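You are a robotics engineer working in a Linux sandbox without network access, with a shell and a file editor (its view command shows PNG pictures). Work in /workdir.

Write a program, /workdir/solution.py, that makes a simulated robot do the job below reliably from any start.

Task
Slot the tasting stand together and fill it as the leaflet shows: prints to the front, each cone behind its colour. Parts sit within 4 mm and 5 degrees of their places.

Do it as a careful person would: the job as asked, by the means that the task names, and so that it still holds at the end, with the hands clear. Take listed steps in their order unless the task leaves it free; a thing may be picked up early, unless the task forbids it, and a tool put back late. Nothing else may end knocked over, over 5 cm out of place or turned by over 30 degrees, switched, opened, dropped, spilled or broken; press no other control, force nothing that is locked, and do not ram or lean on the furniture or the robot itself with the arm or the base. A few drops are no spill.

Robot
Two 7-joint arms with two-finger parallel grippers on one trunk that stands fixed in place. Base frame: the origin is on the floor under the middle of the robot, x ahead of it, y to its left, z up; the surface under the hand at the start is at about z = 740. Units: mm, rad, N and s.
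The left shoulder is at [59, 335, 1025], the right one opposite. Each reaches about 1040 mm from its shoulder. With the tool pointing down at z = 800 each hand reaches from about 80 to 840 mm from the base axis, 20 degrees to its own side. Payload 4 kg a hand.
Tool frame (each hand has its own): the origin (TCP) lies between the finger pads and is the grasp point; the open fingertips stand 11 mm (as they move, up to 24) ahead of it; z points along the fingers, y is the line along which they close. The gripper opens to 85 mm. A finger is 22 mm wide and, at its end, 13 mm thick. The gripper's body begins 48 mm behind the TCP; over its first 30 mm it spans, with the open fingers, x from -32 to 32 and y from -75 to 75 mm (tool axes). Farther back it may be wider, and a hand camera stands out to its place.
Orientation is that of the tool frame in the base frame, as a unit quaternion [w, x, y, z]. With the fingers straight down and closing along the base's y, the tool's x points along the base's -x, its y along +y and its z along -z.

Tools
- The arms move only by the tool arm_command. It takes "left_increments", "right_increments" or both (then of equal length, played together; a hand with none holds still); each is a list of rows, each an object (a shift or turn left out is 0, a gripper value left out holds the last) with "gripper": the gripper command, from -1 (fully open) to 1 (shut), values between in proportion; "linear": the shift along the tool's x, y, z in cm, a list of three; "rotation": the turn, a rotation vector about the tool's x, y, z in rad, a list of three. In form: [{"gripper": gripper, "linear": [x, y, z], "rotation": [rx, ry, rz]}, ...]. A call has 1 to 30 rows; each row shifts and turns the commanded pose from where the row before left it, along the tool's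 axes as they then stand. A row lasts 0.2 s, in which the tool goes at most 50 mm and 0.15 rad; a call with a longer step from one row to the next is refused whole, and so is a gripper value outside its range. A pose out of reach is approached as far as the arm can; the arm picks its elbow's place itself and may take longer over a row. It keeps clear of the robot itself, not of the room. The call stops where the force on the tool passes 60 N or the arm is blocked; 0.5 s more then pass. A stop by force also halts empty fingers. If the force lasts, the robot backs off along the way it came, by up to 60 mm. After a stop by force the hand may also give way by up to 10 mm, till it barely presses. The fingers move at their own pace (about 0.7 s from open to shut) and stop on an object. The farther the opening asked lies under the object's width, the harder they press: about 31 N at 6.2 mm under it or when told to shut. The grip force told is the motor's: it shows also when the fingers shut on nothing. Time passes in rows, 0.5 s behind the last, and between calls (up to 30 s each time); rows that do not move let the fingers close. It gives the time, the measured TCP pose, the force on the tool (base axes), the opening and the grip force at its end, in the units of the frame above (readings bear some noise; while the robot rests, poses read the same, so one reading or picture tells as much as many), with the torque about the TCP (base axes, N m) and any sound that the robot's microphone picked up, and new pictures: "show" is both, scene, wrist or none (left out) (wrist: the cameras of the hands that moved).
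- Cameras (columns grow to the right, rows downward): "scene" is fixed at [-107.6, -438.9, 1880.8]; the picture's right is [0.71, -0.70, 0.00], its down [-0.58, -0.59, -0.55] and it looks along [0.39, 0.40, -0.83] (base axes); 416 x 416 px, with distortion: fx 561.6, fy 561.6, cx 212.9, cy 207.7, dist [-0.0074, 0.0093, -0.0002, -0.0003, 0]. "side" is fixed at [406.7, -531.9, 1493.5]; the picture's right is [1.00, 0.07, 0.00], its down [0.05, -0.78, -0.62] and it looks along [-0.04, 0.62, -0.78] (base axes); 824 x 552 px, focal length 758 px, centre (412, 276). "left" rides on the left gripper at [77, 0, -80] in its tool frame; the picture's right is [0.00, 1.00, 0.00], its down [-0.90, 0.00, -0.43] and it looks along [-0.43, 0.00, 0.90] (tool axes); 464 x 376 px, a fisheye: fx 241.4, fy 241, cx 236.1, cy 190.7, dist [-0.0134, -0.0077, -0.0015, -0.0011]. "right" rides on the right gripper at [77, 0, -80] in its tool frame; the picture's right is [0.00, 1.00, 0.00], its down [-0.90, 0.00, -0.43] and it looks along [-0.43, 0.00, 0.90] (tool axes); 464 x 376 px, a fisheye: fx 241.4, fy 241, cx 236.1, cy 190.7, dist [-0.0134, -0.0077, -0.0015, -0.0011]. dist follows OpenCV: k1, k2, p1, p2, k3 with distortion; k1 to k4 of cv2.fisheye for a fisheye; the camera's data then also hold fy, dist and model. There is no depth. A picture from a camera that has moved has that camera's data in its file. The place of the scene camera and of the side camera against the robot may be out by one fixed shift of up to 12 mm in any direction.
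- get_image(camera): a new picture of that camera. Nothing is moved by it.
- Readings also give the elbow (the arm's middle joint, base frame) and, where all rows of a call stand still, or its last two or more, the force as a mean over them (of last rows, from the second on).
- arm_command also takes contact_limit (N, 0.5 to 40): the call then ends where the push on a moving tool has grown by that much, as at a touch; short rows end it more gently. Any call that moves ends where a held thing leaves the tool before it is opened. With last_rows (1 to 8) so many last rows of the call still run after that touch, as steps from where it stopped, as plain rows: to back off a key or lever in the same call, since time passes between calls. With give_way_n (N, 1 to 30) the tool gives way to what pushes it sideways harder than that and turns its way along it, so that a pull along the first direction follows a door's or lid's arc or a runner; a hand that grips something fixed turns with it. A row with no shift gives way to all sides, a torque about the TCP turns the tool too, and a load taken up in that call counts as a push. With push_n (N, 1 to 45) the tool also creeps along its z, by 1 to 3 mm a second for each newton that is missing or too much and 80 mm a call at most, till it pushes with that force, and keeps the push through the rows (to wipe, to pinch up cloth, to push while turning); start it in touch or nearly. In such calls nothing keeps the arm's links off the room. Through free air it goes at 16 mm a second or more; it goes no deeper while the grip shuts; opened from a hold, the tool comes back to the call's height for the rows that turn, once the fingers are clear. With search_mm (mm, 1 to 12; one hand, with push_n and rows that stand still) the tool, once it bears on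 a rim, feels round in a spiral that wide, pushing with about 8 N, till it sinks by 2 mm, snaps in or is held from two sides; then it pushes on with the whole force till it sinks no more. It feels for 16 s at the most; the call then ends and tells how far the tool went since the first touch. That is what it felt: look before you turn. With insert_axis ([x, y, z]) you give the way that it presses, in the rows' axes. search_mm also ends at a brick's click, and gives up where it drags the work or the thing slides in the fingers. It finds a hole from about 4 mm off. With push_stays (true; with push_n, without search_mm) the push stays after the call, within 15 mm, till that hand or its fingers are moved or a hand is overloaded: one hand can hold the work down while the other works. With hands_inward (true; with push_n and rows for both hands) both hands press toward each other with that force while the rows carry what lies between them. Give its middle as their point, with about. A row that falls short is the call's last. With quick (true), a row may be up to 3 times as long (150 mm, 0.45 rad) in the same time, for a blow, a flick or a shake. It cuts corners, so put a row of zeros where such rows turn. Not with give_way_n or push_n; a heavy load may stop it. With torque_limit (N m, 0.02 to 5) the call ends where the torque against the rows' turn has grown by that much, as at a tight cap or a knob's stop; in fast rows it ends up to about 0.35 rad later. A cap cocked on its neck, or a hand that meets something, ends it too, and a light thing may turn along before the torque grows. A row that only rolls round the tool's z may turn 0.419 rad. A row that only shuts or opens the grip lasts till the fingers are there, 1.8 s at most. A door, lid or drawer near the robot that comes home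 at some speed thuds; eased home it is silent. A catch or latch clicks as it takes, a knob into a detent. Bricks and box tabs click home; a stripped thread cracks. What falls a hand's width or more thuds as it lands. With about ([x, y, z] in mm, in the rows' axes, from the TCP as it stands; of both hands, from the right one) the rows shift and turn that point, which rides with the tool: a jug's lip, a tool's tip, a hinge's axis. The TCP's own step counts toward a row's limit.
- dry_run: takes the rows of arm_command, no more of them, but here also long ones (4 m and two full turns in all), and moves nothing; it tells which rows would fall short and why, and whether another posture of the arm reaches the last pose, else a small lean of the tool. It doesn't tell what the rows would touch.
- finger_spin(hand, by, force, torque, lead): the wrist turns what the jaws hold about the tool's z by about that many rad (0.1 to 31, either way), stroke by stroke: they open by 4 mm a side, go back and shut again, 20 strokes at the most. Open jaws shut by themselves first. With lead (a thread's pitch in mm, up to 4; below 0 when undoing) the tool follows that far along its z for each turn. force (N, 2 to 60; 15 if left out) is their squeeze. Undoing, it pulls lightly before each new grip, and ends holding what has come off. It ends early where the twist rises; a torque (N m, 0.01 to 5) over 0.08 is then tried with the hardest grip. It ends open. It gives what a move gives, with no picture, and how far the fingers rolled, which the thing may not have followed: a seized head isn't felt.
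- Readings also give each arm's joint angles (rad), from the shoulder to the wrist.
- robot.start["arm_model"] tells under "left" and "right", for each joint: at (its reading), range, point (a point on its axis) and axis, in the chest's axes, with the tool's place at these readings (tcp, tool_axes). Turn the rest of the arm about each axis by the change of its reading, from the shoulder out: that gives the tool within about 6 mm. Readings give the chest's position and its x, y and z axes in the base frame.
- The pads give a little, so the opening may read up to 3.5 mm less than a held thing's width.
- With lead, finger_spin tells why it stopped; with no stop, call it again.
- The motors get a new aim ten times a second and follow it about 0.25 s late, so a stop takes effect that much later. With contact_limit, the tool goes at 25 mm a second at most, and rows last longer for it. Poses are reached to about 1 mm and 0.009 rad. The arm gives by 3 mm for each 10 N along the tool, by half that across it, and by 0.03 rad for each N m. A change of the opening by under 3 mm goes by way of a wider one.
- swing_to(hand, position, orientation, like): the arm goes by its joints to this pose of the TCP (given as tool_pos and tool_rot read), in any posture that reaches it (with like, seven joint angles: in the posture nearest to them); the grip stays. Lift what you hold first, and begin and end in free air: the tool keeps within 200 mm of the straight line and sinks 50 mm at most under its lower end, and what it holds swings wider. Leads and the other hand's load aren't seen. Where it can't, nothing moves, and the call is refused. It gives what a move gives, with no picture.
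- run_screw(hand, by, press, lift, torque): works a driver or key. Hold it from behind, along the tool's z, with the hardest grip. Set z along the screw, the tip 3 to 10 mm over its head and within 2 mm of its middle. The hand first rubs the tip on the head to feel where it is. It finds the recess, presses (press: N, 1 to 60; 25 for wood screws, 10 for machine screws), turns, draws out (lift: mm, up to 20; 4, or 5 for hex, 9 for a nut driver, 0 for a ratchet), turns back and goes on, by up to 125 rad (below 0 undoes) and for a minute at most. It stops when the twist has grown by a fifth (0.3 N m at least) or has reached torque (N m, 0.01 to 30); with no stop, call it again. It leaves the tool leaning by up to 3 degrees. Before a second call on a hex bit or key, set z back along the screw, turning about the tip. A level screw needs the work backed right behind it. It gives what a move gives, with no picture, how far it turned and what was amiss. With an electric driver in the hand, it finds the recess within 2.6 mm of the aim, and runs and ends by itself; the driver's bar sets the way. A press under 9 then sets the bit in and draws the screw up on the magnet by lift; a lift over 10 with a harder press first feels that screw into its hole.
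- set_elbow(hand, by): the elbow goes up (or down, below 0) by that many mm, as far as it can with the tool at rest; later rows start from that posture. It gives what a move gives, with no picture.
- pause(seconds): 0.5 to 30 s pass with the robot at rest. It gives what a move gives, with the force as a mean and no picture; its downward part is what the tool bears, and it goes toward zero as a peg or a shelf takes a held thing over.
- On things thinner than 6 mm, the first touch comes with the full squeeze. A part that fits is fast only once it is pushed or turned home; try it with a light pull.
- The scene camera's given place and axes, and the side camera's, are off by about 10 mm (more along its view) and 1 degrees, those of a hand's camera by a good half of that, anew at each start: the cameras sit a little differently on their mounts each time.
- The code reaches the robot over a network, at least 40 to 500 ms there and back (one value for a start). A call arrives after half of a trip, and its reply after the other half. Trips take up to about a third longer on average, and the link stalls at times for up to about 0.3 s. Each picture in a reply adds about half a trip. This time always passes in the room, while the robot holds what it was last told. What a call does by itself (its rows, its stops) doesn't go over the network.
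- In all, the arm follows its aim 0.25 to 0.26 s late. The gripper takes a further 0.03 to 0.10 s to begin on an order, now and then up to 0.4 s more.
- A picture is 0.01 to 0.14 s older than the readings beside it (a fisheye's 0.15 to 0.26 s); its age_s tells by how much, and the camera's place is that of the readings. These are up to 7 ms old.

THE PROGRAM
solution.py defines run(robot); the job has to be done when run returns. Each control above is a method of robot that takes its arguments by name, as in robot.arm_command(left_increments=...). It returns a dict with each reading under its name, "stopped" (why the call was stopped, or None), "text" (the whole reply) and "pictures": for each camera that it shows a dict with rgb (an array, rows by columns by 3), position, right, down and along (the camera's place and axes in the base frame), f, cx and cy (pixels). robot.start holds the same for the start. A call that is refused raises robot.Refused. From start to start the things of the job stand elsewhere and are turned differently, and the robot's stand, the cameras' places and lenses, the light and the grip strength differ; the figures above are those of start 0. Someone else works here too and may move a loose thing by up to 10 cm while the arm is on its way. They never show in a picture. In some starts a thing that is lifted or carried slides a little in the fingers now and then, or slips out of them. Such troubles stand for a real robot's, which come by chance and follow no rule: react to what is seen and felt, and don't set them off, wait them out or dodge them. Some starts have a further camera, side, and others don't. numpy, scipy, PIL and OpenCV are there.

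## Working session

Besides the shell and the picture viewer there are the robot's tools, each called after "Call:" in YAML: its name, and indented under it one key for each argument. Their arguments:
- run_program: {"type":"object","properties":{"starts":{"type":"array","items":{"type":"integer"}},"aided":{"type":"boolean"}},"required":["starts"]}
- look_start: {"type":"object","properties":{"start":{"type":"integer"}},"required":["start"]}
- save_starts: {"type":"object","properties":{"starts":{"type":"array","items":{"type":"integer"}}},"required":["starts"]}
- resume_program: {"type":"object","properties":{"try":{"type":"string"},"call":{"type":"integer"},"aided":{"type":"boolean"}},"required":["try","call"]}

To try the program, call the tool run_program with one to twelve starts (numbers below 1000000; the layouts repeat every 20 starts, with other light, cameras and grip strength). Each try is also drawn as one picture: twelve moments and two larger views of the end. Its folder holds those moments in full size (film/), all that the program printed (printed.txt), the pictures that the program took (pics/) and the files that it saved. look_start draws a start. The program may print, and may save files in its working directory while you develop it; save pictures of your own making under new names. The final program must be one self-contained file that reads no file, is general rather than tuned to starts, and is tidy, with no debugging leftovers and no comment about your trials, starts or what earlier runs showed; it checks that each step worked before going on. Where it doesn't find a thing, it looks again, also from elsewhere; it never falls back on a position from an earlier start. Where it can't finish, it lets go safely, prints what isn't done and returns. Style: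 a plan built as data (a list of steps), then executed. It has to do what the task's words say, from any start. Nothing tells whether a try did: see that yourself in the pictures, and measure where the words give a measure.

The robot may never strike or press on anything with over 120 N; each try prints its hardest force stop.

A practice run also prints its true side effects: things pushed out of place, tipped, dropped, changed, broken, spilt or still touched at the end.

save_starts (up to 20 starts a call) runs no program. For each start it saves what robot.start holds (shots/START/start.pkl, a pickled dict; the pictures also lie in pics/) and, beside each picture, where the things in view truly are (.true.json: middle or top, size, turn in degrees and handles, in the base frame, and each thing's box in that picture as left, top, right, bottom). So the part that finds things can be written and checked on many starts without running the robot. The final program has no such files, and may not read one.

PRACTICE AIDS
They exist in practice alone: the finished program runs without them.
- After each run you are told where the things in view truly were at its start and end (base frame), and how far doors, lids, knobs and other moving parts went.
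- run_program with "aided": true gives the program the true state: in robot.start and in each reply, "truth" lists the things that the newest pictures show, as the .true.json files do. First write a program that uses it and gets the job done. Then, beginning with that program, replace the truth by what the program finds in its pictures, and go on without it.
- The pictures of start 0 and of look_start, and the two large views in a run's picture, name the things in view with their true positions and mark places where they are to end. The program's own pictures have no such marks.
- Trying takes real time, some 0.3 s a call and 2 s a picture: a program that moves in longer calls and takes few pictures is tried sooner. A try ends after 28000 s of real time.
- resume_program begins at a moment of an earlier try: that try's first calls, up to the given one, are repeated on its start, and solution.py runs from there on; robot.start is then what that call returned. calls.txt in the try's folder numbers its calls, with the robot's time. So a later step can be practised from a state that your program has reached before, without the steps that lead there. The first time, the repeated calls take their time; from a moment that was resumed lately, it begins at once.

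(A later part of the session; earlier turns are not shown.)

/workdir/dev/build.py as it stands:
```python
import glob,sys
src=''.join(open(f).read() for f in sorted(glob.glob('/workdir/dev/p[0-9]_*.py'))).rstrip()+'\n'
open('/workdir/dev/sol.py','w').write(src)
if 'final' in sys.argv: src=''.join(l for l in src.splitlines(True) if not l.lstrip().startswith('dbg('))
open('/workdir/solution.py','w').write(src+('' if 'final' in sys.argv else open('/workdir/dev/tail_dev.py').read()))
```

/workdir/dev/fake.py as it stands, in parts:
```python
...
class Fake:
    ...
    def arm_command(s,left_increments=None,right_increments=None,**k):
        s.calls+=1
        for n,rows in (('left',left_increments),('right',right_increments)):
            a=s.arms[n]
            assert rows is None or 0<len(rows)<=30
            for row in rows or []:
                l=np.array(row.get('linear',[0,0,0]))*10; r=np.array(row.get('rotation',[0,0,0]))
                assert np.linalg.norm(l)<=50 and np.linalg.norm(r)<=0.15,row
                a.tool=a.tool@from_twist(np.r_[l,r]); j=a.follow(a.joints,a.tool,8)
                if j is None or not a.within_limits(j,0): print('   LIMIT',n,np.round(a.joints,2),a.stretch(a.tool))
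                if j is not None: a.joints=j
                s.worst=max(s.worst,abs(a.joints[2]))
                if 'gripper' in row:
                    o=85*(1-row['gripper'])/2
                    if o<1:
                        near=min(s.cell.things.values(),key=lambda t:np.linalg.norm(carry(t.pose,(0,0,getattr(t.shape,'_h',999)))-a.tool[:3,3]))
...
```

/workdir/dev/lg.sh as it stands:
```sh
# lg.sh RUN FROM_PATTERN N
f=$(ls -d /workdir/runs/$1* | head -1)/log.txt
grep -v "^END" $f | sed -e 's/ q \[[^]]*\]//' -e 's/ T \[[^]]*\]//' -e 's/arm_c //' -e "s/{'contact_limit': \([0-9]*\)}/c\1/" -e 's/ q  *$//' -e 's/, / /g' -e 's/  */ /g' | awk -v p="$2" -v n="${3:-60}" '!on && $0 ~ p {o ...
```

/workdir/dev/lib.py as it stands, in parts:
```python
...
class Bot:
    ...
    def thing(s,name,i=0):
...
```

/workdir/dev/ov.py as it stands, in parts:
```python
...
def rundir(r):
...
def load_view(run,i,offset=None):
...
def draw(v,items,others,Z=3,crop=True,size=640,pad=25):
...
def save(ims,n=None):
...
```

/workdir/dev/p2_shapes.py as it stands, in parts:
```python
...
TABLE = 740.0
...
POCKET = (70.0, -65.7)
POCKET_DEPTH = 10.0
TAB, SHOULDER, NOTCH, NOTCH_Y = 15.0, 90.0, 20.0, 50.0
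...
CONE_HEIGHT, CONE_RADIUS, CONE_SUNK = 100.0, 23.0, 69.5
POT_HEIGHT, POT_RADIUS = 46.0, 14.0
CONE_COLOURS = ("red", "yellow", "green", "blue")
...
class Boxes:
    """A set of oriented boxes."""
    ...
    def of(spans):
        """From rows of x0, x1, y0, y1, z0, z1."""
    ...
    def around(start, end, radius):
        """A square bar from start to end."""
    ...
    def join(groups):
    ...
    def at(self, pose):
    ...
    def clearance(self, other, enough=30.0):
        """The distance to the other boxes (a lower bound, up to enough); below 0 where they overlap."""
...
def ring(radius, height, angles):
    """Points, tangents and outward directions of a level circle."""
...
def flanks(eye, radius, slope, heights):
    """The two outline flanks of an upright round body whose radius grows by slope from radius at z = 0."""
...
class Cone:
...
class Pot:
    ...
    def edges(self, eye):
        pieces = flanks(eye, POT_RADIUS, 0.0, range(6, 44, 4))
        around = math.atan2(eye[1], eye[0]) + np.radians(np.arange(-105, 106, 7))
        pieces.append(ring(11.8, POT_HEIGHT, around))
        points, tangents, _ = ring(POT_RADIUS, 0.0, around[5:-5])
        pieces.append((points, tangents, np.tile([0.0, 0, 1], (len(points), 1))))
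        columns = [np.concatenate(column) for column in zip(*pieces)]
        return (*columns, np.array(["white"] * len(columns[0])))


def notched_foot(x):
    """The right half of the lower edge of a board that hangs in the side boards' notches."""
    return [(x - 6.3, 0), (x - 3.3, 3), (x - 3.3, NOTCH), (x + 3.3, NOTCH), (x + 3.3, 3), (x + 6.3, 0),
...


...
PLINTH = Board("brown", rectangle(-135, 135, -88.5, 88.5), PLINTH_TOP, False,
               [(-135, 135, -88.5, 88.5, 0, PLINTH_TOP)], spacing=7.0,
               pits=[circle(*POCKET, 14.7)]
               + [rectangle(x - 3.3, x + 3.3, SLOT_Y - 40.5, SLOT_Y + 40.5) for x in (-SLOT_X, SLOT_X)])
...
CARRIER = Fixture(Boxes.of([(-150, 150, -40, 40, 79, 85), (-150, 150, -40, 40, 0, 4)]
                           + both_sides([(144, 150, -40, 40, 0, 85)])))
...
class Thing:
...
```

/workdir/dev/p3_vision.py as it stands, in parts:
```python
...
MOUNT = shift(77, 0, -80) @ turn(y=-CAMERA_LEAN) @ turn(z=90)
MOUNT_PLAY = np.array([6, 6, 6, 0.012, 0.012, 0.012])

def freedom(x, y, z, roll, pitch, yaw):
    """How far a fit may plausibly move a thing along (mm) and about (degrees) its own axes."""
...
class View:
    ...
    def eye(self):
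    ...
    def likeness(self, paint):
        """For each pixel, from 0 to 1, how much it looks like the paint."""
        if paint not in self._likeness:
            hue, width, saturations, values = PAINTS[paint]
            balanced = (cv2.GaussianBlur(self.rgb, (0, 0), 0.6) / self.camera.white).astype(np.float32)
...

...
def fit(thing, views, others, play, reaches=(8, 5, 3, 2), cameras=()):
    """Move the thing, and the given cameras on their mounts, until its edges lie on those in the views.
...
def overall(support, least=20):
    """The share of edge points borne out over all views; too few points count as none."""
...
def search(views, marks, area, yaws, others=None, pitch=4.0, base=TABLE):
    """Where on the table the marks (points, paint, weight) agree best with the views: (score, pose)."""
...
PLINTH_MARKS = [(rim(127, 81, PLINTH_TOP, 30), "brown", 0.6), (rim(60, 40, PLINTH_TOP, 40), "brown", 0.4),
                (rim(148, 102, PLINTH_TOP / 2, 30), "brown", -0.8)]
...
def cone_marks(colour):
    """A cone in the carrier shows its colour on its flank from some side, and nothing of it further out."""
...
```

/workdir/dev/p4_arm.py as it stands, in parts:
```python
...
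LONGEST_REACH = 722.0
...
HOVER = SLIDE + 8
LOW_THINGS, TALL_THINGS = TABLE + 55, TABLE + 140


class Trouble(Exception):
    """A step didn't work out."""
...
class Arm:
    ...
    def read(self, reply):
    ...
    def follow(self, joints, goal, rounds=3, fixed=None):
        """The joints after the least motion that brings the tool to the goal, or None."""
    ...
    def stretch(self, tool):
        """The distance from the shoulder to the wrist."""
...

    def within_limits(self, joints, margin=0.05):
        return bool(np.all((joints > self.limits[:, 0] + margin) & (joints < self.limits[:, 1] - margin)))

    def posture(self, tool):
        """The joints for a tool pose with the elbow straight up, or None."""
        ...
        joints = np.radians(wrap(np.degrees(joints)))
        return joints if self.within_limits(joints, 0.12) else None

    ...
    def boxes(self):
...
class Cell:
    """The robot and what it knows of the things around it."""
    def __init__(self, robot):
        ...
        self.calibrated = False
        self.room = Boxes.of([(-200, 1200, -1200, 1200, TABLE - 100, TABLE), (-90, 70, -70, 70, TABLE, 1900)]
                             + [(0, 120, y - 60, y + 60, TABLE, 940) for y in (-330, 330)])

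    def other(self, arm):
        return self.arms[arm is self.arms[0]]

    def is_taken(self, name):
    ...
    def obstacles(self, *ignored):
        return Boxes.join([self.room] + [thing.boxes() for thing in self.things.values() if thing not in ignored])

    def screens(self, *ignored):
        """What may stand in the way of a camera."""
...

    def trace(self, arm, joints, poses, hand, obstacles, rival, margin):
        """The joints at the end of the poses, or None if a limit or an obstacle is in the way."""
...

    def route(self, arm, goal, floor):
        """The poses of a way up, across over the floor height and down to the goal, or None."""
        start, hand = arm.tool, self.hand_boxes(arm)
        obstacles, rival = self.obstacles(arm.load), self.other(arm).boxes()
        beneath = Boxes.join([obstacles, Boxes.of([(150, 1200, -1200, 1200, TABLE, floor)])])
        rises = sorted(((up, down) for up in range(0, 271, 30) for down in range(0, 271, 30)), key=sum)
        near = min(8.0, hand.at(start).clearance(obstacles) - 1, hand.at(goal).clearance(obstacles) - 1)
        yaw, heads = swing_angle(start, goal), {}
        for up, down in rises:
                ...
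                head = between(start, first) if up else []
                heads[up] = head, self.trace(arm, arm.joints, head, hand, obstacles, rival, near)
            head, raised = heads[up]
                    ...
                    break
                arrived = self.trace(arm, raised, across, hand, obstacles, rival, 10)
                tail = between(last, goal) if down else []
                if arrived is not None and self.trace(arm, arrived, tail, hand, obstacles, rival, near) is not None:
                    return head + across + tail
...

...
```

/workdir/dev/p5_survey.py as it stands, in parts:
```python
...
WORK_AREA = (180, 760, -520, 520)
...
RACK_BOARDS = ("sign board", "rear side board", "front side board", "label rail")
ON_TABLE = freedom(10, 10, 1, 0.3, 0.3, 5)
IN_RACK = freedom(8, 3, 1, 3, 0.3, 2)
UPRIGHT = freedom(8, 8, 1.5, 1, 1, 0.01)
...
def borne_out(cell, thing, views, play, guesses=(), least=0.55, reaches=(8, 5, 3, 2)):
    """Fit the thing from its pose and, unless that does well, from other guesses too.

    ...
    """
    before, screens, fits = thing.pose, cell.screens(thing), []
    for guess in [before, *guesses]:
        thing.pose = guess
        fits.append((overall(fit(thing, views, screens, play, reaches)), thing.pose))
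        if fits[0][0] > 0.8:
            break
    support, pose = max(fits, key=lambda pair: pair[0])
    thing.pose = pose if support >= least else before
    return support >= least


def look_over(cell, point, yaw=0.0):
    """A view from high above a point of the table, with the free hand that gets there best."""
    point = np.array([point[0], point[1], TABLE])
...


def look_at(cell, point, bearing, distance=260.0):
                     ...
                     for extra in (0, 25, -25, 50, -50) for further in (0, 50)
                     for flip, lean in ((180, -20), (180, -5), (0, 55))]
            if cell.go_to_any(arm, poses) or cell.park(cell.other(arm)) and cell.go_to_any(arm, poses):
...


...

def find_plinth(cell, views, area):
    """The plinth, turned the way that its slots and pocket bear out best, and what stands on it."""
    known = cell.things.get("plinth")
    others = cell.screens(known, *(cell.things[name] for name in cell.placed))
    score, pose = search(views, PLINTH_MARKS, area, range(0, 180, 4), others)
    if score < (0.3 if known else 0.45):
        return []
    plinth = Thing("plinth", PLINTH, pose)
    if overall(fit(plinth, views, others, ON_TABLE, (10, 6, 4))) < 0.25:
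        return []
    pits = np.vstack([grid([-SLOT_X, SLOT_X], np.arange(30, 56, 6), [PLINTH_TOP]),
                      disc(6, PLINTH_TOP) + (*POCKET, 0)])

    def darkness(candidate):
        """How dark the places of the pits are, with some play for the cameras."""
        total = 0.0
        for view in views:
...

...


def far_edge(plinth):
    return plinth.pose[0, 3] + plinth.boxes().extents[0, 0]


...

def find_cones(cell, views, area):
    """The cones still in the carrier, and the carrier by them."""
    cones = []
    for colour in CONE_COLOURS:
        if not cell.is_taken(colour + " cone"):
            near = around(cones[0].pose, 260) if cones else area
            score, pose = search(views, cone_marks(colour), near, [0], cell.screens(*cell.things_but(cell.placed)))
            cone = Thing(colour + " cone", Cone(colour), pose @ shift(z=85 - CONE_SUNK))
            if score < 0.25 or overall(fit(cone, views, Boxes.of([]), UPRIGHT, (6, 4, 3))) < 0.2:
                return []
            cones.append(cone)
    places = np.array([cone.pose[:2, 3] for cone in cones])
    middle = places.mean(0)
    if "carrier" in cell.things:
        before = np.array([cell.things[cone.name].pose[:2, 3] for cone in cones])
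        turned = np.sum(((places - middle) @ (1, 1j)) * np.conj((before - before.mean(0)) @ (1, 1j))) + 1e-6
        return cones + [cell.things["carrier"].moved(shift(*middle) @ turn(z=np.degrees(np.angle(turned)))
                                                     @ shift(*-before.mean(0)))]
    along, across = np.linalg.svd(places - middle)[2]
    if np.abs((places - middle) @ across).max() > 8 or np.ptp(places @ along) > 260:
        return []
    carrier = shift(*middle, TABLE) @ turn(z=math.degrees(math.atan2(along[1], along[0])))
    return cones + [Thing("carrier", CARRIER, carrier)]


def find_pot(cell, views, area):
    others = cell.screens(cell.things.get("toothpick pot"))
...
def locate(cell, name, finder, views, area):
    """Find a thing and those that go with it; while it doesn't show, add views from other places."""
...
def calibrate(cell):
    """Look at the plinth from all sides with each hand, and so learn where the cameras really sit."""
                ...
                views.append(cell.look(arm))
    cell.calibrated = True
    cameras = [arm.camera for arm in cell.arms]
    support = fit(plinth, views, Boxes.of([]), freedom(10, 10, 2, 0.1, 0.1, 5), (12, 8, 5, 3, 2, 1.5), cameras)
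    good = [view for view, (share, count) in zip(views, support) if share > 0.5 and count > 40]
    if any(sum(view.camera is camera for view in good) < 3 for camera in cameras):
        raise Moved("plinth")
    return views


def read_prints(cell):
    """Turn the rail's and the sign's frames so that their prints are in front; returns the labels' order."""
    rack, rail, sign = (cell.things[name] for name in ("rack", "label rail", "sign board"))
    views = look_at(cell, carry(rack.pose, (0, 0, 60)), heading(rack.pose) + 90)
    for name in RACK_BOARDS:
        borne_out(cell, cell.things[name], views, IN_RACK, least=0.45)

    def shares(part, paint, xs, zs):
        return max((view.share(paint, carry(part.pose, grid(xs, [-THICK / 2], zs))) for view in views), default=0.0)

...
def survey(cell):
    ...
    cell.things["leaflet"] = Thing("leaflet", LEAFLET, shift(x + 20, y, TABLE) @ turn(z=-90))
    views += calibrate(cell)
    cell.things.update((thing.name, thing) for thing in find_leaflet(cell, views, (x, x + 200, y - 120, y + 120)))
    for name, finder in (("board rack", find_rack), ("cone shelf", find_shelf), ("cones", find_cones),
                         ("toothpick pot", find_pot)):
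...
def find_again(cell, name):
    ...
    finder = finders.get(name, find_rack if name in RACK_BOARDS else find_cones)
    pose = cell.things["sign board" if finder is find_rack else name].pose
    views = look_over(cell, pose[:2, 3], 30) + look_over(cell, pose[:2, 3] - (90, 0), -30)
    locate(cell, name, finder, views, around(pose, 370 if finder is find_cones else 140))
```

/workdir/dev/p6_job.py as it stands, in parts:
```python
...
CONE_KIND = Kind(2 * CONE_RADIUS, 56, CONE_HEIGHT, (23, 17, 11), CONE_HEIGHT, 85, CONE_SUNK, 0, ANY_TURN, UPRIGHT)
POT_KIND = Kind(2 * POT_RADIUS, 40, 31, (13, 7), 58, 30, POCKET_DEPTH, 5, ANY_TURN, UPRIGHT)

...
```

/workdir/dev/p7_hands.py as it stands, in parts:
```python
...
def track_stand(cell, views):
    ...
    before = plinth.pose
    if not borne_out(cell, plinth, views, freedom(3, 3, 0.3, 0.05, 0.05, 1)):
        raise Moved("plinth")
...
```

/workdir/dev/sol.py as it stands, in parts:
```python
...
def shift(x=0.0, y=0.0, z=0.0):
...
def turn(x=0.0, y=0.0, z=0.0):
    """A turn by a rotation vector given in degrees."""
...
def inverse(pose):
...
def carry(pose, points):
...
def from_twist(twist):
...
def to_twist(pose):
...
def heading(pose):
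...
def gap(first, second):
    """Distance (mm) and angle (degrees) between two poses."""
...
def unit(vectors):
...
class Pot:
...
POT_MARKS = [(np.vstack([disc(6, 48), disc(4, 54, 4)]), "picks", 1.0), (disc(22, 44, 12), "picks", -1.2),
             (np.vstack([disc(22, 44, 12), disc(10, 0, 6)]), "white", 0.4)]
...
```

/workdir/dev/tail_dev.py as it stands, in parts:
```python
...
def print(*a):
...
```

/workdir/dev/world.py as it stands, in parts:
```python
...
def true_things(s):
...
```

```bash
cd /workdir/dev; grep -E "fit#[0-9]+ plinth" ../runs/013_start5/log.txt | sed -e 's/.*\] \[\([0-9. -]*|[0-9.-]*\).*/\1/' | uniq | awk 'NR<3||NR%3==0' | tr '\n' ';'; echo; bash lg.sh 013_start5 "STEP tooth" 400 150 | grep -v "fit#.*pot" | sed -n '10,62p'; grep "END" ../runs/013_start5/log.txt | tail -4
```

```text
580.1 -12.6 739.5|91.9;580.0 -11.4 739.0|-87.5;579.8 -11.5 739.1|-87.6;579.4 -10.9 739.2|-87.5;580.0 -11.3 738.9|-87.5;579.8 -11.4 738.7|-87.3;579.8 -11.1 738.7|-87.5;579.7 -13.9 738.6|-87.5;579.5 -12.5 738.4|-87.5;579.7 -13.4 738.3|-87.6;579.3 -12.2 738.3|-87.3;579.6 -9.4 738.3|-87.6;579.3 -9.4 738.3|-87.5;
#306 741s l 5 c6 [434.5 -49.7 825.1] F [-0.7 0.1 -0.8] w 39.9 0.0
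#307 745s l 17 c5 [435.3 -50.1 780.8] F [0.7 -0.9 -0.2] w 39.9 0.0 
#308 748s l 6 [434.7 -49.7 782.1] F [0.0 -0.6 1.8] w 27.6 34.2
#309 750s l 10 c12 [433.9 -49.7 811.9] F [0.0 -0.1 -1.2] w 27.6 33.3 
#310 757s l 30 [512.9 -84.0 827.9] F [0.2 0.1 0.4] w 27.6 33.9 
#311 758s l 1 [513.0 -83.9 828.1] F [1.7 0.1 -0.1] w 27.6 34.0
#312 759s r 2 [291.3 -639.5 1089.0] F [0.1 0.5 -0.1] w 85.4 0.1
#313 786s r 19 [516.6 -216.8 917.9] F [1.3 -0.3 -0.4] w 85.4 0.0 
#314 787s l 2 [513.0 -83.8 828.1] F [-0.1 0.3 -0.9] w 27.6 34.2
#315 788s r 2 [516.6 -217.0 918.0] F [0.3 0.4 -0.2] w 85.4 0.0
 fit#268 plinth [86 87] [579.4 -10.2 738.3|-87.5 t0.0] d [-2. -0.1 0. -0. 0. -0.2] 0.60/40 0.62/80
 off [ 1.37 0.79 21.16 -0.35 -1.28 -0.18]
#316 791s l 5 c6 [513.8 -84.8 807.5] F [0.3 0.1 -0.4] w 27.6 33.4
#317 792s l 3 c6 [514.1 -82.4 807.4] F [-0.4 -0.2 -0.4] w 27.6 34.2
#318 793s l 2 [514.1 -82.4 807.2] F [-0.3 0.1 -0.8] w 27.6 34.2
#319 794s r 2 [516.6 -217.1 918.0] F [0.2 0.8 0.1] w 85.4 0.0
 fit#287 plinth [88 89] [579.6 -9.4 738.3|-87.6 t0.0] d [-0.8 0.2 -0. 0. -0. -0.1] 0.71/34 0.62/72
 off [-0.63 0.98 0.85 0.27 -0.31 0.55]
#320 797s l 3 c6 [512.9 -82.0 806.1] F [0.1 -1.1 -0.4] w 27.6 33.9
#321 798s l 3 c6 [513.0 -82.2 807.0] F [-0.4 0.3 -0.2] w 27.6 33.7
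#322 799s l 3 c6 [513.0 -82.2 806.9] F [0.2 -0.2 -0.2] w 27.6 34.0
#323 800s l 3 c6 [513.9 -81.0 806.2] F [-0.6 -0.8 -0.7] w 27.6 34.0
#324 801s l 3 c6 [512.8 -80.8 806.4] F [-0.1 0.0 -0.2] w 27.6 33.8
#325 803s l 14 c5 [513.5 -81.2 806.4] F [0.3 0.3 -0.5] w 27.6 34.1 stopped in row 4 (left hand): touch
 short 13.5 [-0.24 -0.28]
#326 804s l 3 [513.3 -81.3 807.1] F [0.3 0.7 -0.4] w 27.6 34.6
#327 805s l 2 [513.3 -81.3 807.1] F [-0.4 0.3 -0.6] w 27.6 34.8
#328 806s r 2 [516.6 -217.1 918.0] F [0.1 0.0 0.3] w 85.4 0.0
 fit#306 plinth [90 91] [579.3 -9.4 738.3|-87.5 t0.0] d [ 0. -0.2 0. -0. -0. 0.1] 0.63/38 0.62/71
 off [ 0.01 -0.27 0.83 0.2 -0. -0.38]
#329 809s l 15 c5 [513.8 -83.1 790.3] F [-0.2 -3.6 1.9] w 27.6 34.3 
 short -2.4 [-0.49 1.63]
#330 812s l 4 [513.7 -82.7 789.9] F [0.1 0.3 -0.1] w 40.4 0.1
#331 815s l 13 c10 [513.7 -80.5 842.7] F [0.8 0.2 0.6] w 40.4 0.1 
#332 816s l 2 [513.7 -80.5 842.6] F [0.7 -0.3 -0.6] w 40.4 0.1
#333 817s r 2 [516.6 -217.1 918.0] F [0.8 0.2 0.1] w 85.4 0.0
 fit#308 plinth [92 93] [579.5 -10.2 738.3|-87.5 t0.0] d [ 0.8 0.1 0. -0. -0. -0.1] 0.79/47 0.67/84
 SEATED toothpick pot True [ 1.01 1.22 11.5 -0.02 0.03 0. ]
TROUBLE Trouble("the toothpick pot doesn't sit right")
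#334 820s l 11 c15 [514.0 -80.8 888.0] F [-0.1 0.0 0.2] w 40.4 0.0 
#335 823s r 11 c15 [516.4 -216.7 962.8] F [0.0 -0.3 -0.6] w 85.4 0.1 
 choice left 1.2 [-0.26 0. -0.97] 62
#336 825s l 4 [513.0 -83.1 919.4] F [0.0 0.6 0.3] w 40.4 0.0
#337 826s l 2 [513.1 -83.0 919.2] F [-0.3 0.3 0.4] w 40.4 0.0
#338 829s l 9 c6 [515.9 -85.0 867.4] F [0.9 0.3 -0.3] w 40.4 0.3 
#339 830s l 2 [515.9 -85.0 867.6] F [-0.3 0.9 -0.1] w 40.4 0.1
#340 831s l 3 c6 [518.2 -84.2 866.4] F [-0.2 0.1 0.5] w 40.4 0.2
#341 833s l 5 c6 [517.5 -84.3 847.6] F [-0.5 0.2 0.9] w 40.4 0.0
#342 834s l 3 c6 [517.5 -84.4 847.8] F [0.2 0.2 0.9] w 40.4 0.1
#343 835s l 3 c6 [518.4 -84.7 848.2] F [1.3 0.2 0.7] w 40.4 0.0
#344 839s l 17 c5 [517.9 -84.7 806.1] F [0.1 0.3 -0.6] w 40.4 0.0 
#345 841s l 6 [518.2 -84.8 804.8] F [-1.1 -0.1 -0.1] w 27.9 34.0
#346 844s l 10 c12 [518.1 -85.2 834.5] F [0.0 0.1 0.2] w 27.9 34.1 
END toothpick pot [514.9 -80.5 750.4|-178.3 t1.3]
END mount left [-4.28  3.76  5.58  4.53 -2.69  3.01] [174.9  175.66 166.06]
END mount right [ 1.82  2.17 12.04 -3.91 10.16  7.68] [174.13 174.66 165.65]
END real 1449s cpu 125s
```

```bash
cd /workdir/dev; export OMP_NUM_THREADS=1; grep -E "fit#[0-9]+ tooth.*92 93" ../runs/013_start5/log.txt | cut -c1-140; python3 ov.py 013_start5 200 287 309 >/dev/null; python3 -c "
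import cv2; im=cv2.imread('/workdir/v.png'); cv2.imwrite('/workdir/v.png',cv2.resize(im,None,fx=.8,fy=.8,interpolation=cv2.INTER_AREA))"
```

```text
(no output)
```

View /workdir/v.png

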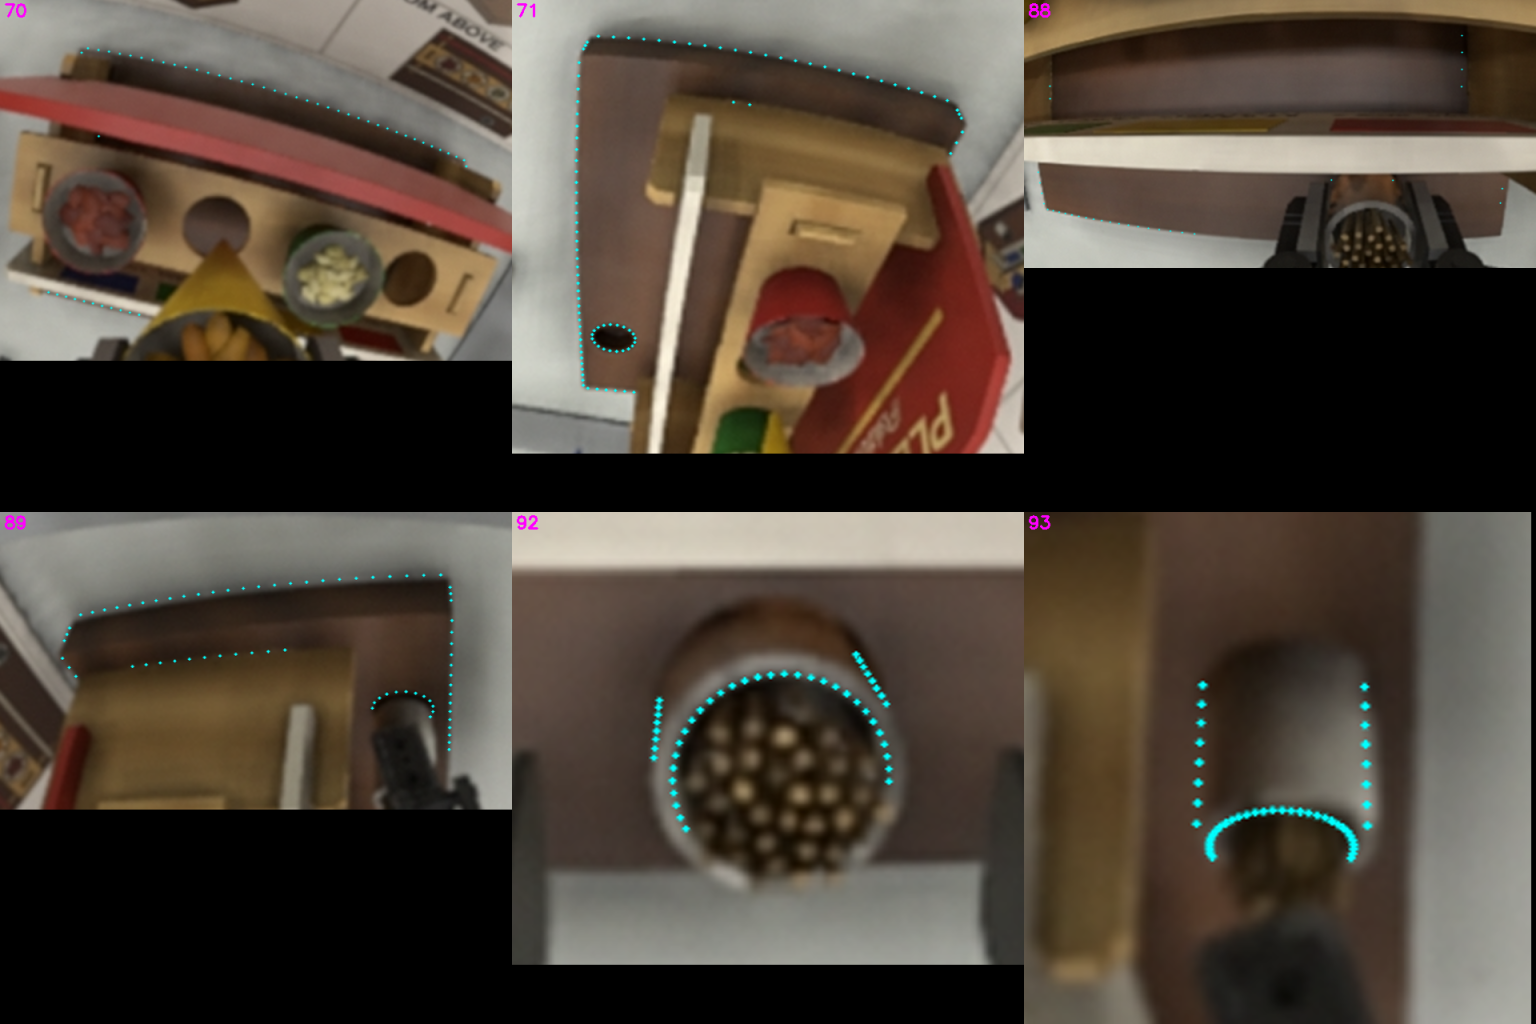

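```bash
cd /workdir/dev; cat > ed.py <<'E'
def sub(f,a,b):
    s=open(f).read(); assert s.count(a)==1,(f,a,s.count(a)); open(f,'w').write(s.replace(a,b))
def rep(f,a,b,new):
    """replace from a up to (not including) b"""
    s=open(f).read(); assert s.count(a)==1,(f,a,s.count(a)); i=s.index(a); j=s.index(b,i+len(a)) if b else len(s); open(f,'w').write(s[:i]+new+s[j:])
E
python3 - <<'E'
from ed import *
sub('p2_shapes.py','POCKET_DEPTH = 10.0','POCKET_DEPTH = 16.0')
sub('p6_job.py','31, (13, 7), 58','31, (10, 5), 58')
rep('p2_shapes.py','''        pieces = flanks(eye, POT_RADIUS''','def notched_foot','''        around = math.atan2(eye[1], eye[0]) + np.radians(np.arange(-105, 106, 7))
        foot, foot_tangents, _ = ring(POT_RADIUS, 0.0, around[5:-5:2])
        pieces = [ring(11.8, POT_HEIGHT, around), (foot, foot_tangents, np.tile([0.0, 0, 1], (len(foot), 1)))]
        paints = ["white"] * (len(around) + len(foot))
        pieces += flanks(eye, POT_RADIUS, 0.0, range(8, 47, 3))
        columns = [np.concatenate(column) for column in zip(*pieces)]
        return (*columns, np.array(paints + [""] * (len(columns[0]) - len(paints))))


''')
sub('p3_vision.py','MOUNT_PLAY = np.array([6, 6, 6, 0.012, 0.012, 0.012])','MOUNT_PLAY = np.array([8, 8, 12, 0.012, 0.012, 0.012])')
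sub('p3_vision.py','''        if paint not in self._likeness:
''','''        if paint == "cone":
            return np.max([self.likeness(colour) for colour in CONE_COLOURS], axis=0)
        if paint not in self._likeness:
''')
# routes
rep('p4_arm.py','    def trace(','    def route(','''    def margins(self, arm, joints, tool, hand, obstacles, rival):
        """How far the hand keeps from the obstacles, the forearm from the things, and both from the other arm."""
        moved, links = hand.at(tool), arm.links(joints)
        return np.array([moved.clearance(obstacles, 10), links[1:].clearance(obstacles[len(ROBOT.centres):], 10),
                         Boxes.join([moved, links]).clearance(rival, 15)])

    def trace(self, arm, joints, poses, scene, least):
        """The joints at the end of the poses, or None if a limit or an obstacle is in the way."""
        track, spare = [], min(0.03, arm.to_limits(joints) - 0.02)
        for pose in poses:
            joints = arm.follow(joints, pose, 5) if arm.stretch(pose) < LONGEST_REACH + 6 else None
            if joints is None or arm.to_limits(joints) < spare:
                return None
            track.append(joints)
        if all(np.all(self.margins(arm, angles, pose, *scene) >= least) for pose, angles in zip(poses, track)):
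            return joints
        return None

''')
sub('p4_arm.py','''        obstacles, rival = self.obstacles(arm.load), self.other(arm).boxes()
''','''        obstacles = self.obstacles(arm.load)
        scene = hand, obstacles, self.other(arm).boxes()
''')
sub('p4_arm.py','''        near = min(8.0, hand.at(start).clearance(obstacles) - 1, hand.at(goal).clearance(obstacles) - 1)
''','''        least = self.margins(arm, arm.joints, start, *scene) - 2
        least[0] = min(least[0], hand.at(goal).clearance(obstacles) - 2)
''')
sub('p4_arm.py','self.trace(arm, arm.joints, head, hand, obstacles, rival, near)','self.trace(arm, arm.joints, head, scene, least)')
sub('p4_arm.py','self.trace(arm, raised, across, hand, obstacles, rival, 10)','self.trace(arm, raised, across, scene, (8, *least[1:]))')
sub('p4_arm.py','self.trace(arm, arrived, tail, hand, obstacles, rival, near)','self.trace(arm, arrived, tail, scene, least)')
rep('p4_arm.py','    def within_limits(','    def posture(','''    def to_limits(self, joints):
        return float(min((joints - self.limits[:, 0]).min(), (self.limits[:, 1] - joints).min()))

''')
sub('p4_arm.py','self.within_limits(joints, 0.12)','self.to_limits(joints) > 0.12')
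rep('p4_arm.py','        self.room = ','\n    def other(','')
sub('p4_arm.py','Boxes.join([self.room] + [thing','Boxes.join([ROBOT, TABLE_TOP]\n                          + [thing')
sub('p4_arm.py','LOW_THINGS, TALL_THINGS = TABLE + 55, TABLE + 140\n','''LOW_THINGS, TALL_THINGS = TABLE + 55, TABLE + 140
ROBOT = Boxes.of([(-90, 70, -70, 70, TABLE, 1900)] + [(0, 120, y - 60, y + 60, TABLE, 940) for y in (-330, 330)])
TABLE_TOP = Boxes.of([(-200, 1200, -1200, 1200, TABLE - 100, TABLE)])
''')
sub('fake.py','not a.within_limits(j,0)','a.to_limits(j)<0')
# survey
sub('p5_survey.py','ON_TABLE = freedom(10, 10, 1, 0.3, 0.3, 5)','CARRIER_HOLES = (-113.5, -37.8, 37.8, 113.5)\nON_TABLE = freedom(10, 10, 0.02, 0.002, 0.002, 5)')
rep('p5_survey.py','    before, screens, fits = ','def look_over','''    before, screens, fits = thing.pose, cell.screens(thing), []
    for guess in [before, *guesses]:
        thing.pose = guess
        support = fit(thing, views, screens, play, reaches)
        fits.append((sum(share * count for share, count in support) * (0.85 if fits else 1), overall(support), thing.pose))
        if fits[0][1] > 0.8:
            break
    _, share, pose = max(fits, key=lambda entry: entry[0])
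    thing.pose = pose if share >= least else before
    return share >= least


''')
sub('p5_survey.py','((180, -20), (180, -5), (0, 55))','((0, 20), (0, 8), (180, -58))')
rep('p5_survey.py','def find_plinth(','def far_edge','''def find_plinth(cell, views, area):
    """The plinth, turned the way that its slots and pocket bear out best, and what stands on it."""
    known = cell.things.get("plinth")
    others = cell.screens(known, *(cell.things[name] for name in cell.placed))
    score, pose = search(views, PLINTH_MARKS, area, range(0, 180, 4), others)
    if score < (0.25 if cell.placed else 0.4):
        return []
    ways = [Thing("plinth", PLINTH, pose @ turn(z=angle)) for angle in (0, 180)]
    support = {way: overall(fit(way, views, others, ON_TABLE, (10, 6, 4, 2))) for way in ways}
    plinth = min(ways, key=lambda way: gap(way.pose, known.pose)[1]) if cell.placed else max(ways, key=support.get)
    if cell.calibrated and support[plinth] < 0.3:
        return []
    return [plinth] + [cell.things[name].moved(plinth.pose @ inverse(known.pose)) for name in cell.placed]


''')
rep('p5_survey.py','def find_cones(','def find_pot','''def find_cones(cell, views, area):
    """The carrier, by the row of cones still in it, and which cone stands where."""
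    colours = [colour for colour in CONE_COLOURS if not cell.is_taken(colour + " cone")]
    known = cell.things.get("carrier")
    others = cell.screens(known, *(cell.things.get(colour + " cone") for colour in colours))
    if known:
        holes = [(inverse(known.pose) @ cell.things[colour + " cone"].pose)[0, 3] for colour in colours]
        yaws = heading(known.pose) + (np.arange(-45, 46, 3) if len(holes) > 1 else np.zeros(1))
    else:
        holes, yaws = CARRIER_HOLES, range(0, 180, 3)
    row = [(points + (x, 0, 0), paint, weight / len(holes))
           for x in holes for points, paint, weight in cone_marks("cone")]
    score, carrier = search(views, row, area, yaws, others)
    table = [[search(views, cone_marks(colour), around(carrier @ shift(x), 8), [0], others, 2.0) for x in holes]
             for colour in colours]
    order = max(permutations(range(len(holes))), key=lambda order: sum(row[k][0] for row, k in zip(table, order)))
    cones = [Thing(colour + " cone", Cone(colour), row[k][1] @ shift(z=85 - CONE_SUNK))
             for colour, row, k in zip(colours, table, order)]
    if score < 0.3 or min(overall(fit(cone, views, others, UPRIGHT, (6, 4, 3))) for cone in cones) < 0.3:
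        return []
    return cones + [Thing("carrier", CARRIER, carrier)]


''')
rep('p5_survey.py','''    cell.calibrated = True
''','def read_prints','''    cell.calibrated = True
    cameras, start, results = [arm.camera for arm in cell.arms], plinth.pose, []
    for angle in (0, 180):
        plinth.pose = start @ turn(z=angle)
        for camera in cameras:
            camera.offset = np.eye(4)
        support = fit(plinth, views, Boxes.of([]), freedom(20, 20, 0.1, 0.01, 0.01, 5),
                      (36, 28, 20, 14, 9, 5, 3, 2, 1.5), cameras)
        results.append((support, plinth.pose, [camera.offset for camera in cameras]))
    support, plinth.pose, offsets = max(results, key=lambda result: overall(result[0]))
    for camera, offset in zip(cameras, offsets):
        camera.offset = offset
        if sum(view.camera is camera and share > 0.6 and count > 40 for view, (share, count) in zip(views, support)) < 3:
            raise Trouble("the pictures of the plinth don't agree")
    return views


''')
sub('p5_survey.py','''    for name in RACK_BOARDS:
        borne_out(cell, cell.things[name], views, IN_RACK, least=0.45)
''','''    before = sign.pose
    borne_out(cell, sign, views, freedom(8, 8, 0.3, 0.1, 0.1, 3))
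    for name in ("rack", *RACK_BOARDS[1:]):
        cell.things[name].pose = sign.pose @ inverse(before) @ cell.things[name].pose
    views = [view for view in views if unit(carry(inverse(rail.pose), view.eye))[1] < -0.25]
''')
sub('p5_survey.py','''    views += calibrate(cell)
''','''    views += calibrate(cell)
    x, y = far_edge(cell.things["plinth"]), cell.things["plinth"].pose[1, 3]
''')
sub('p5_survey.py','''    pose = cell.things["sign board" if finder is find_rack else name].pose
    views = look_over(cell, pose[:2, 3], 30) + look_over(cell, pose[:2, 3] - (90, 0), -30)
    locate(cell, name, finder, views, around(pose, 370 if finder is find_cones else 140))
''','''    pose = cell.things[{find_rack: "sign board", find_cones: "carrier"}.get(finder, name)].pose
    views = look_over(cell, pose[:2, 3], 30) + look_over(cell, pose[:2, 3] - (90, 0), -30)
    locate(cell, name, finder, views, around(pose, 140))
''')
sub('p7_hands.py','freedom(3, 3, 0.3, 0.05, 0.05, 1)):','freedom(3, 3, 0.01, 0.001, 0.001, 1), least=0.4):')
E
python3 build.py
cat > sv_test.py <<'E'
"""offline survey on recorded views: sv_test.py RUN..."""
from ov import *
from world import true_things,start
import types,sol,os
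np.set_printoptions(suppress=True,precision=1,linewidth=200)
sol.dbg=lambda *a:0
def load(run):
    run=rundir(run); s=int(run.split('start')[1])%20
    F=pickle.load(open(run+'/fits.pkl','rb'))
    ids=[f[1] for f in F if f[0]=='plinth' and len(f[1])>2][0]
    cell=Cell(types.SimpleNamespace(start=start(s))); vs=[]
    for i in range(max(ids)+1):
        v=load_view(run,i); a=cell.arms[v.hand=='right']; a.camera.white=v.camera.white; v.camera=a.camera; vs.append(v)
    return cell,vs,ids,true_things(s)
def err(t,T,sym=180):
    d=t.pose[:2,3]-T[t.name].pose[:2,3]; a=(heading(t.pose)-heading(T[t.name].pose)+sym/2)%sym-sym/2
    return '%s %.0f/%.1f'%(t.name[:6],np.linalg.norm(d),a)
if __name__=='__main__':
  for run in sys.argv[1:]:
    cell,vs,ids,T=load(run); t0=time.process_time()
    if os.environ.get('PERT'):
        rng=np.random.default_rng(int(os.environ['PERT']))
        for a in cell.arms:
            d=from_twist(rng.normal(size=6)*[8,8,12,.005,.005,.005])
            for v in vs:
                if v.camera is a.camera: v.given=v.given@d
    f=find_plinth(cell,vs[:2],WORK_AREA); cell.things={t.name:t for t in f}
    it=iter([v for v in vs if v.id in ids]); cal=[v for v in vs if v.id in ids]
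    cell.park=lambda a:1; left=[len(cal)]
    def go(a,p): left[0]-=1; return left[0]>=0
    cell.go_to_any=go; cell.look=lambda a: next(it)
    try: calibrate(cell)
    except Trouble as e: print(run,e); continue
    out=[err(cell.things['plinth'],T,360)]+[str(to_twist(a.camera.offset)[:3]) for a in cell.arms]
    if not os.environ.get('PERT'):
      x,y=far_edge(cell.things['plinth']),cell.things['plinth'].pose[1,3]
      for fd,area in ((find_leaflet,(x,x+200,y-120,y+120)),(find_rack,WORK_AREA),(find_shelf,WORK_AREA),(find_cones,WORK_AREA),(find_pot,WORK_AREA)):
        f=fd(cell,vs,area); cell.things.update((t.name,t) for t in f)
        out+=[err(t,T,180 if t.name in('cone shelf','carrier') else 360) if 'cone'!=t.name[-4:] and 'pot' not in t.name else err(t,T).split('/')[0] for t in f if t.name not in ('rack','shelf rest') and 'side' not in t.name and 'rail' not in t.name] or ['NO '+fd.__name__]
    print(run,'; '.join(out),'%.0fs'%(time.process_time()-t0),flush=True)
E
export OMP_NUM_THREADS=1; (python3 sv_test.py 013_start0 013_start1 013_start3 013_start4 013_start5 > /tmp/a 2>&1 & python3 sv_test.py 009_start7 009_start9 009_start11 009_start16 009_start18 009_start19 > /tmp/b 2>&1; wait); cat /tmp/a /tmp/b
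```

```text
013_start0 plinth 1/0.4; [-3.5 -5.  -0.4]; [ 1.7 -0.4  5.7]; leafle 6/2.0; sign b 1/-0.0; cone s 2/-0.1; red co 0; yellow 1; green  2; blue c 1; carrie 7/2.0; toothp 1 28s
013_start1 plinth 1/0.1; [-0.8  4.5  4.1]; [-0.2 -0.   6.3]; leafle 41/0.0; sign b 9/4.6; cone s 1/0.4; red co 0; yellow 0; green  1; blue c 1; carrie 4/0.0; toothp 1 27s
013_start3 plinth 0/0.2; [-1.2  1.6  6.2]; [  0.    2.4 -17.9]; leafle 1/2.0; sign b 1/0.4; cone s 1/0.4; red co 0; yellow 1; green  1; blue c 0; carrie 4/2.0; toothp 2 25s
013_start4 plinth 1/0.5; [3.9 6.7 3.2]; [ 2.   2.9 -1. ]; leafle 5/2.0; sign b 1/0.1; cone s 1/0.3; red co 1; yellow 1; green  1; blue c 1; carrie 2/3.0; toothp 1 26s
013_start5 plinth 0/0.4; [-4.4  4.4  4.7]; [ 1.8  3.4 11.4]; leafle 26/0.0; sign b 1/-0.3; cone s 1/-0.2; red co 1; yellow 1; green  1; blue c 0; carrie 3/3.0; toothp 1 25s
009_start7 plinth 0/0.1; [ 1.6  0.9 -6.3]; [-2.  -3.9  2.1]; leafle 9/-2.0; sign b 3/-1.0; cone s 1/0.4; red co 1; yellow 1; green  0; blue c 1; carrie 2/-2.0; toothp 2 24s
009_start9 plinth 1/-0.2; [-3.1 -2.2  1. ]; [ 3.3  1.  -1.6]; leafle 10/-1.0; sign b 1/0.0; cone s 1/0.6; red co 0; yellow 0; green  0; blue c 0; carrie 3/-1.0; toothp 2 22s
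009_start11 plinth 1/-0.4; [8.1 1.  7.5]; [ 2.9 15.4  6.6]; leafle 6/0.0; sign b 2/0.5; cone s 2/0.1; red co 1; yellow 2; green  1; blue c 1; carrie 5/0.0; toothp 460 22s
009_start16 plinth 0/-0.2; [-3.6  2.1 -6.7]; [2.2 8.  8.7]; leafle 16/0.0; NO find_rack; cone s 4/-1.0; red co 2; yellow 3; green  3; blue c 2; carrie 9/0.0; toothp 2 17s
009_start18 plinth 0/0.6; [ 5.4  1.6 -3.3]; [-4.6 -1.4 -2.9]; leafle 7/0.0; sign b 2/-0.5; cone s 1/0.1; red co 0; yellow 1; green  1; blue c 0; carrie 3/-2.0; toothp 2 22s
009_start19 plinth 0/-0.0; [ 4.6 -0.  -6.9]; [-1.6  4.3 -2.1]; leafle 5/0.0; sign b 3/-1.2; cone s 0/0.2; red co 1; yellow 1; green  1; blue c 1; carrie 1/-1.0; toothp 1 21s
```

```bash
cd /workdir/dev; export OMP_NUM_THREADS=1; (for p in 1 2 3; do PERT=$p python3 sv_test.py 013_start0 013_start3 013_start5 009_start11 009_start16; done > /tmp/a 2>&1 &) ; cat > pot_test.py <<'E'
from sv_test import *
ims=[]
for run in sys.argv[1:]:
    cell,vs,ids,T=load(run)
    F=pickle.load(open(rundir(run)+'/fits.pkl','rb')); f=[f for f in F if f[0]=='plinth' and len(f[1])>2][0]
    for v in vs:
        if v.id in ids: v.camera.offset=f[6][ids.index(v.id)]
    cell.things={k:t for k,t in T.items() if 'pot' not in k}
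    others=cell.screens()
    for area in (WORK_AREA,around(T['toothpick pot'].pose,20)):
        sc,p=search(vs,POT_MARKS,area,[0],others,3.0); pot=Thing('toothpick pot',Pot(),p); sup=fit(pot,vs,others,UPRIGHT,(5,3,2))
        print(run,'%.2f'%sc,p[:2,3],'%.2f'%overall(sup),[n for _,n in sup])
        k=np.argsort([-n for _,n in sup])[:2]
        ims+=[draw(vs[i],[(pot,(0,255,255))],others,size=300) for i in k]
save(ims,4)
E
python3 pot_test.py 009_start11 009_start16; sleep 45; cat /tmp/a
```

```text
009_start11 0.97 [ 396. -415.] 0.65 [68, 0, 21, 0, 0, 0, 0, 0, 0, 0]
009_start11 0.92 [ 394. -413.] 0.63 [68, 0, 23, 0, 0, 0, 0, 0, 0, 0]
009_start16 0.99 [ 441. -343.] 0.79 [46, 68, 0, 0, 0, 0, 0, 0, 0, 0]
009_start16 0.99 [ 440. -344.] 0.78 [46, 68, 0, 0, 0, 0, 0, 0, 0, 0]
013_start0 plinth 1/0.4; [ -6.3 -11.6  -4.5]; [ 5.9 -4.9  1.4] 2s
013_start3 plinth 0/0.2; [-4.  -5.   2.2]; [  4.3  -2.2 -22.3] 2s
013_start5 plinth 0/0.4; [-7.2 -2.2  0.7]; [ 6.1 -1.2  7.1] 2s
009_start11 plinth 1/-0.5; [ 5.3 -5.6  3.5]; [ 7.2 10.8  2.3] 1s
009_start16 plinth 0/-0.2; [ -6.4  -4.4 -10.7]; [6.5 3.4 4.3] 1s
013_start0 plinth 1/0.4; [-5.1 -1.   4.4]; [ 4.2 -6.5  2.3] 2s
013_start3 plinth 0/0.2; [-2.8  5.5 11.2]; [  2.7  -3.7 -21.3] 2s
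013_start5 plinth 0/0.4; [-6.   8.3  9.7]; [ 4.4 -2.8  8.1] 2s
009_start11 plinth 1/-0.5; [ 6.4  4.8 12.6]; [5.4 9.2 3.3] 1s
009_start16 plinth 0/-0.2; [-5.2  6.1 -1.7]; [4.7 1.8 5.3] 1s
013_start0 plinth 1/0.4; [-19.8  15.3  -5.4]; [17.8  2.  16.1] 2s
013_start3 plinth 0/0.2; [-17.4  21.7   1.3]; [16.1  4.4 -7.5] 2s
013_start5 plinth 0/0.4; [-20.7  24.7  -0.2]; [17.9  5.8 21.8] 2s
009_start11 plinth 1/-0.4; [-8.2 21.3  2.6]; [18.8 18.1 16.8] 1s
Traceback (most recent call last):
  File "/workdir/dev/sv_test.py", line 32, in <module>
    try: calibrate(cell)
         ~~~~~~~~~^^^^^^
  File "/workdir/dev/sol.py", line 1186, in calibrate
    plinth, views = cell.things["plinth"], []
                    ~~~~~~~~~~~^^^^^^^^^^
KeyError: 'plinth'
```

View /workdir/v.png

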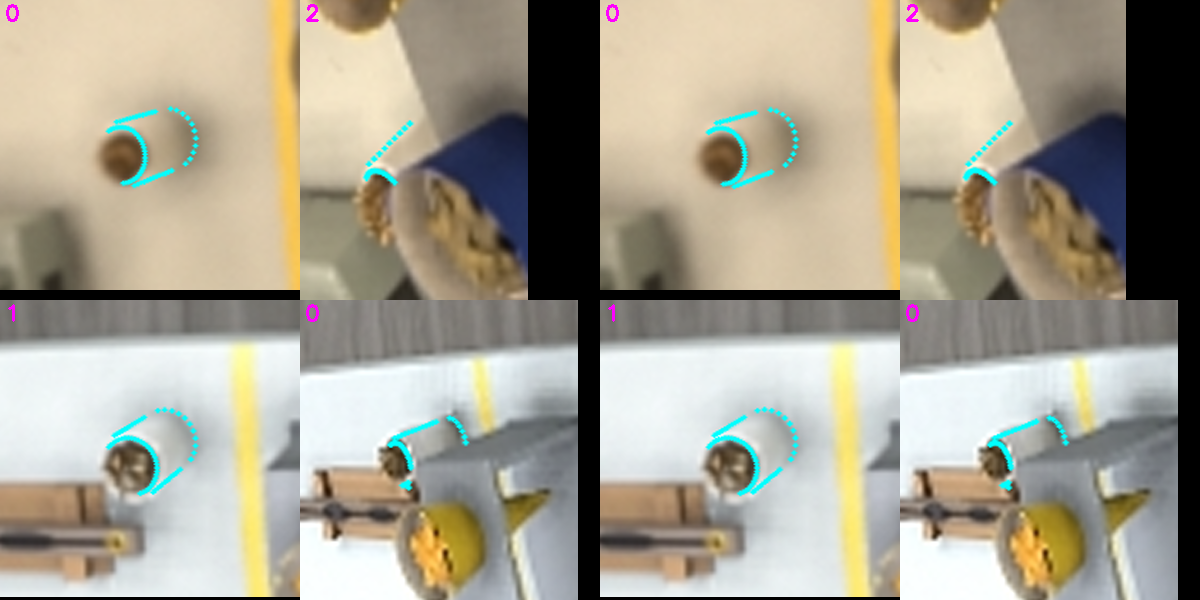

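```bash
cd /workdir/dev; export OMP_NUM_THREADS=1; cat > pot_test2.py <<'E'
from sv_test import *
ims=[]
for run in sys.argv[1:]:
    cell,vs,ids,T=load(run)
    F=pickle.load(open(rundir(run)+'/fits.pkl','rb')); f=[f for f in F if f[0]=='plinth' and len(f[1])>2][0]
    for v in vs:
        if v.id in ids: v.camera.offset=f[6][ids.index(v.id)]
    cell.things={k:t for k,t in T.items()}
    for k in range(2):
        others=cell.screens()
        sc,p=search(vs,POT_MARKS,WORK_AREA,[0],others,4.0); pot=Thing('x%d'%k,Pot(),p); sup=fit(pot,vs,others,UPRIGHT,(5,3,2)); cell.things[pot.name]=pot
        print(run,'%.2f'%sc,p[:2,3],'%.2f'%overall(sup),[n for _,n in sup],flush=True)
        k=np.argsort([-n for _,n in sup])[:1]
        ims+=[draw(vs[i],[(pot,(0,255,255))],others,size=300,pad=45) for i in k]
save(ims,4)
E
python3 pot_test2.py 009_start11 009_start16 013_start0 013_start3
```

```text
009_start11 0.92 [608.   0.] 0.37 [0, 43, 68, 32, 27, 68, 1, 0, 11, 68]
009_start11 0.81 [600.  -4.] 0.33 [0, 22, 68, 33, 34, 68, 2, 0, 19, 68]
009_start16 0.71 [596. 340.] 0.46 [35, 41, 40, 0, 0, 0, 25, 0, 26, 0]
009_start16 0.71 [ 460. -460.] 0.47 [21, 68, 0, 0, 0, 0, 0, 0, 4, 0]
013_start0 0.93 [616.  60.] 0.44 [0, 68, 68, 68, 45, 0, 68, 68, 68, 20, 0, 68]
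013_start0 0.93 [604.  56.] 0.32 [0, 53, 68, 68, 65, 0, 68, 68, 68, 50, 0, 68]
013_start3 0.89 [752. -68.] 0.36 [0, 0, 68, 68, 37, 17, 68, 68, 68, 32, 0, 68]
013_start3 0.82 [740. -64.] 0.35 [0, 0, 52, 66, 43, 31, 66, 52, 66, 43, 0, 51]
```

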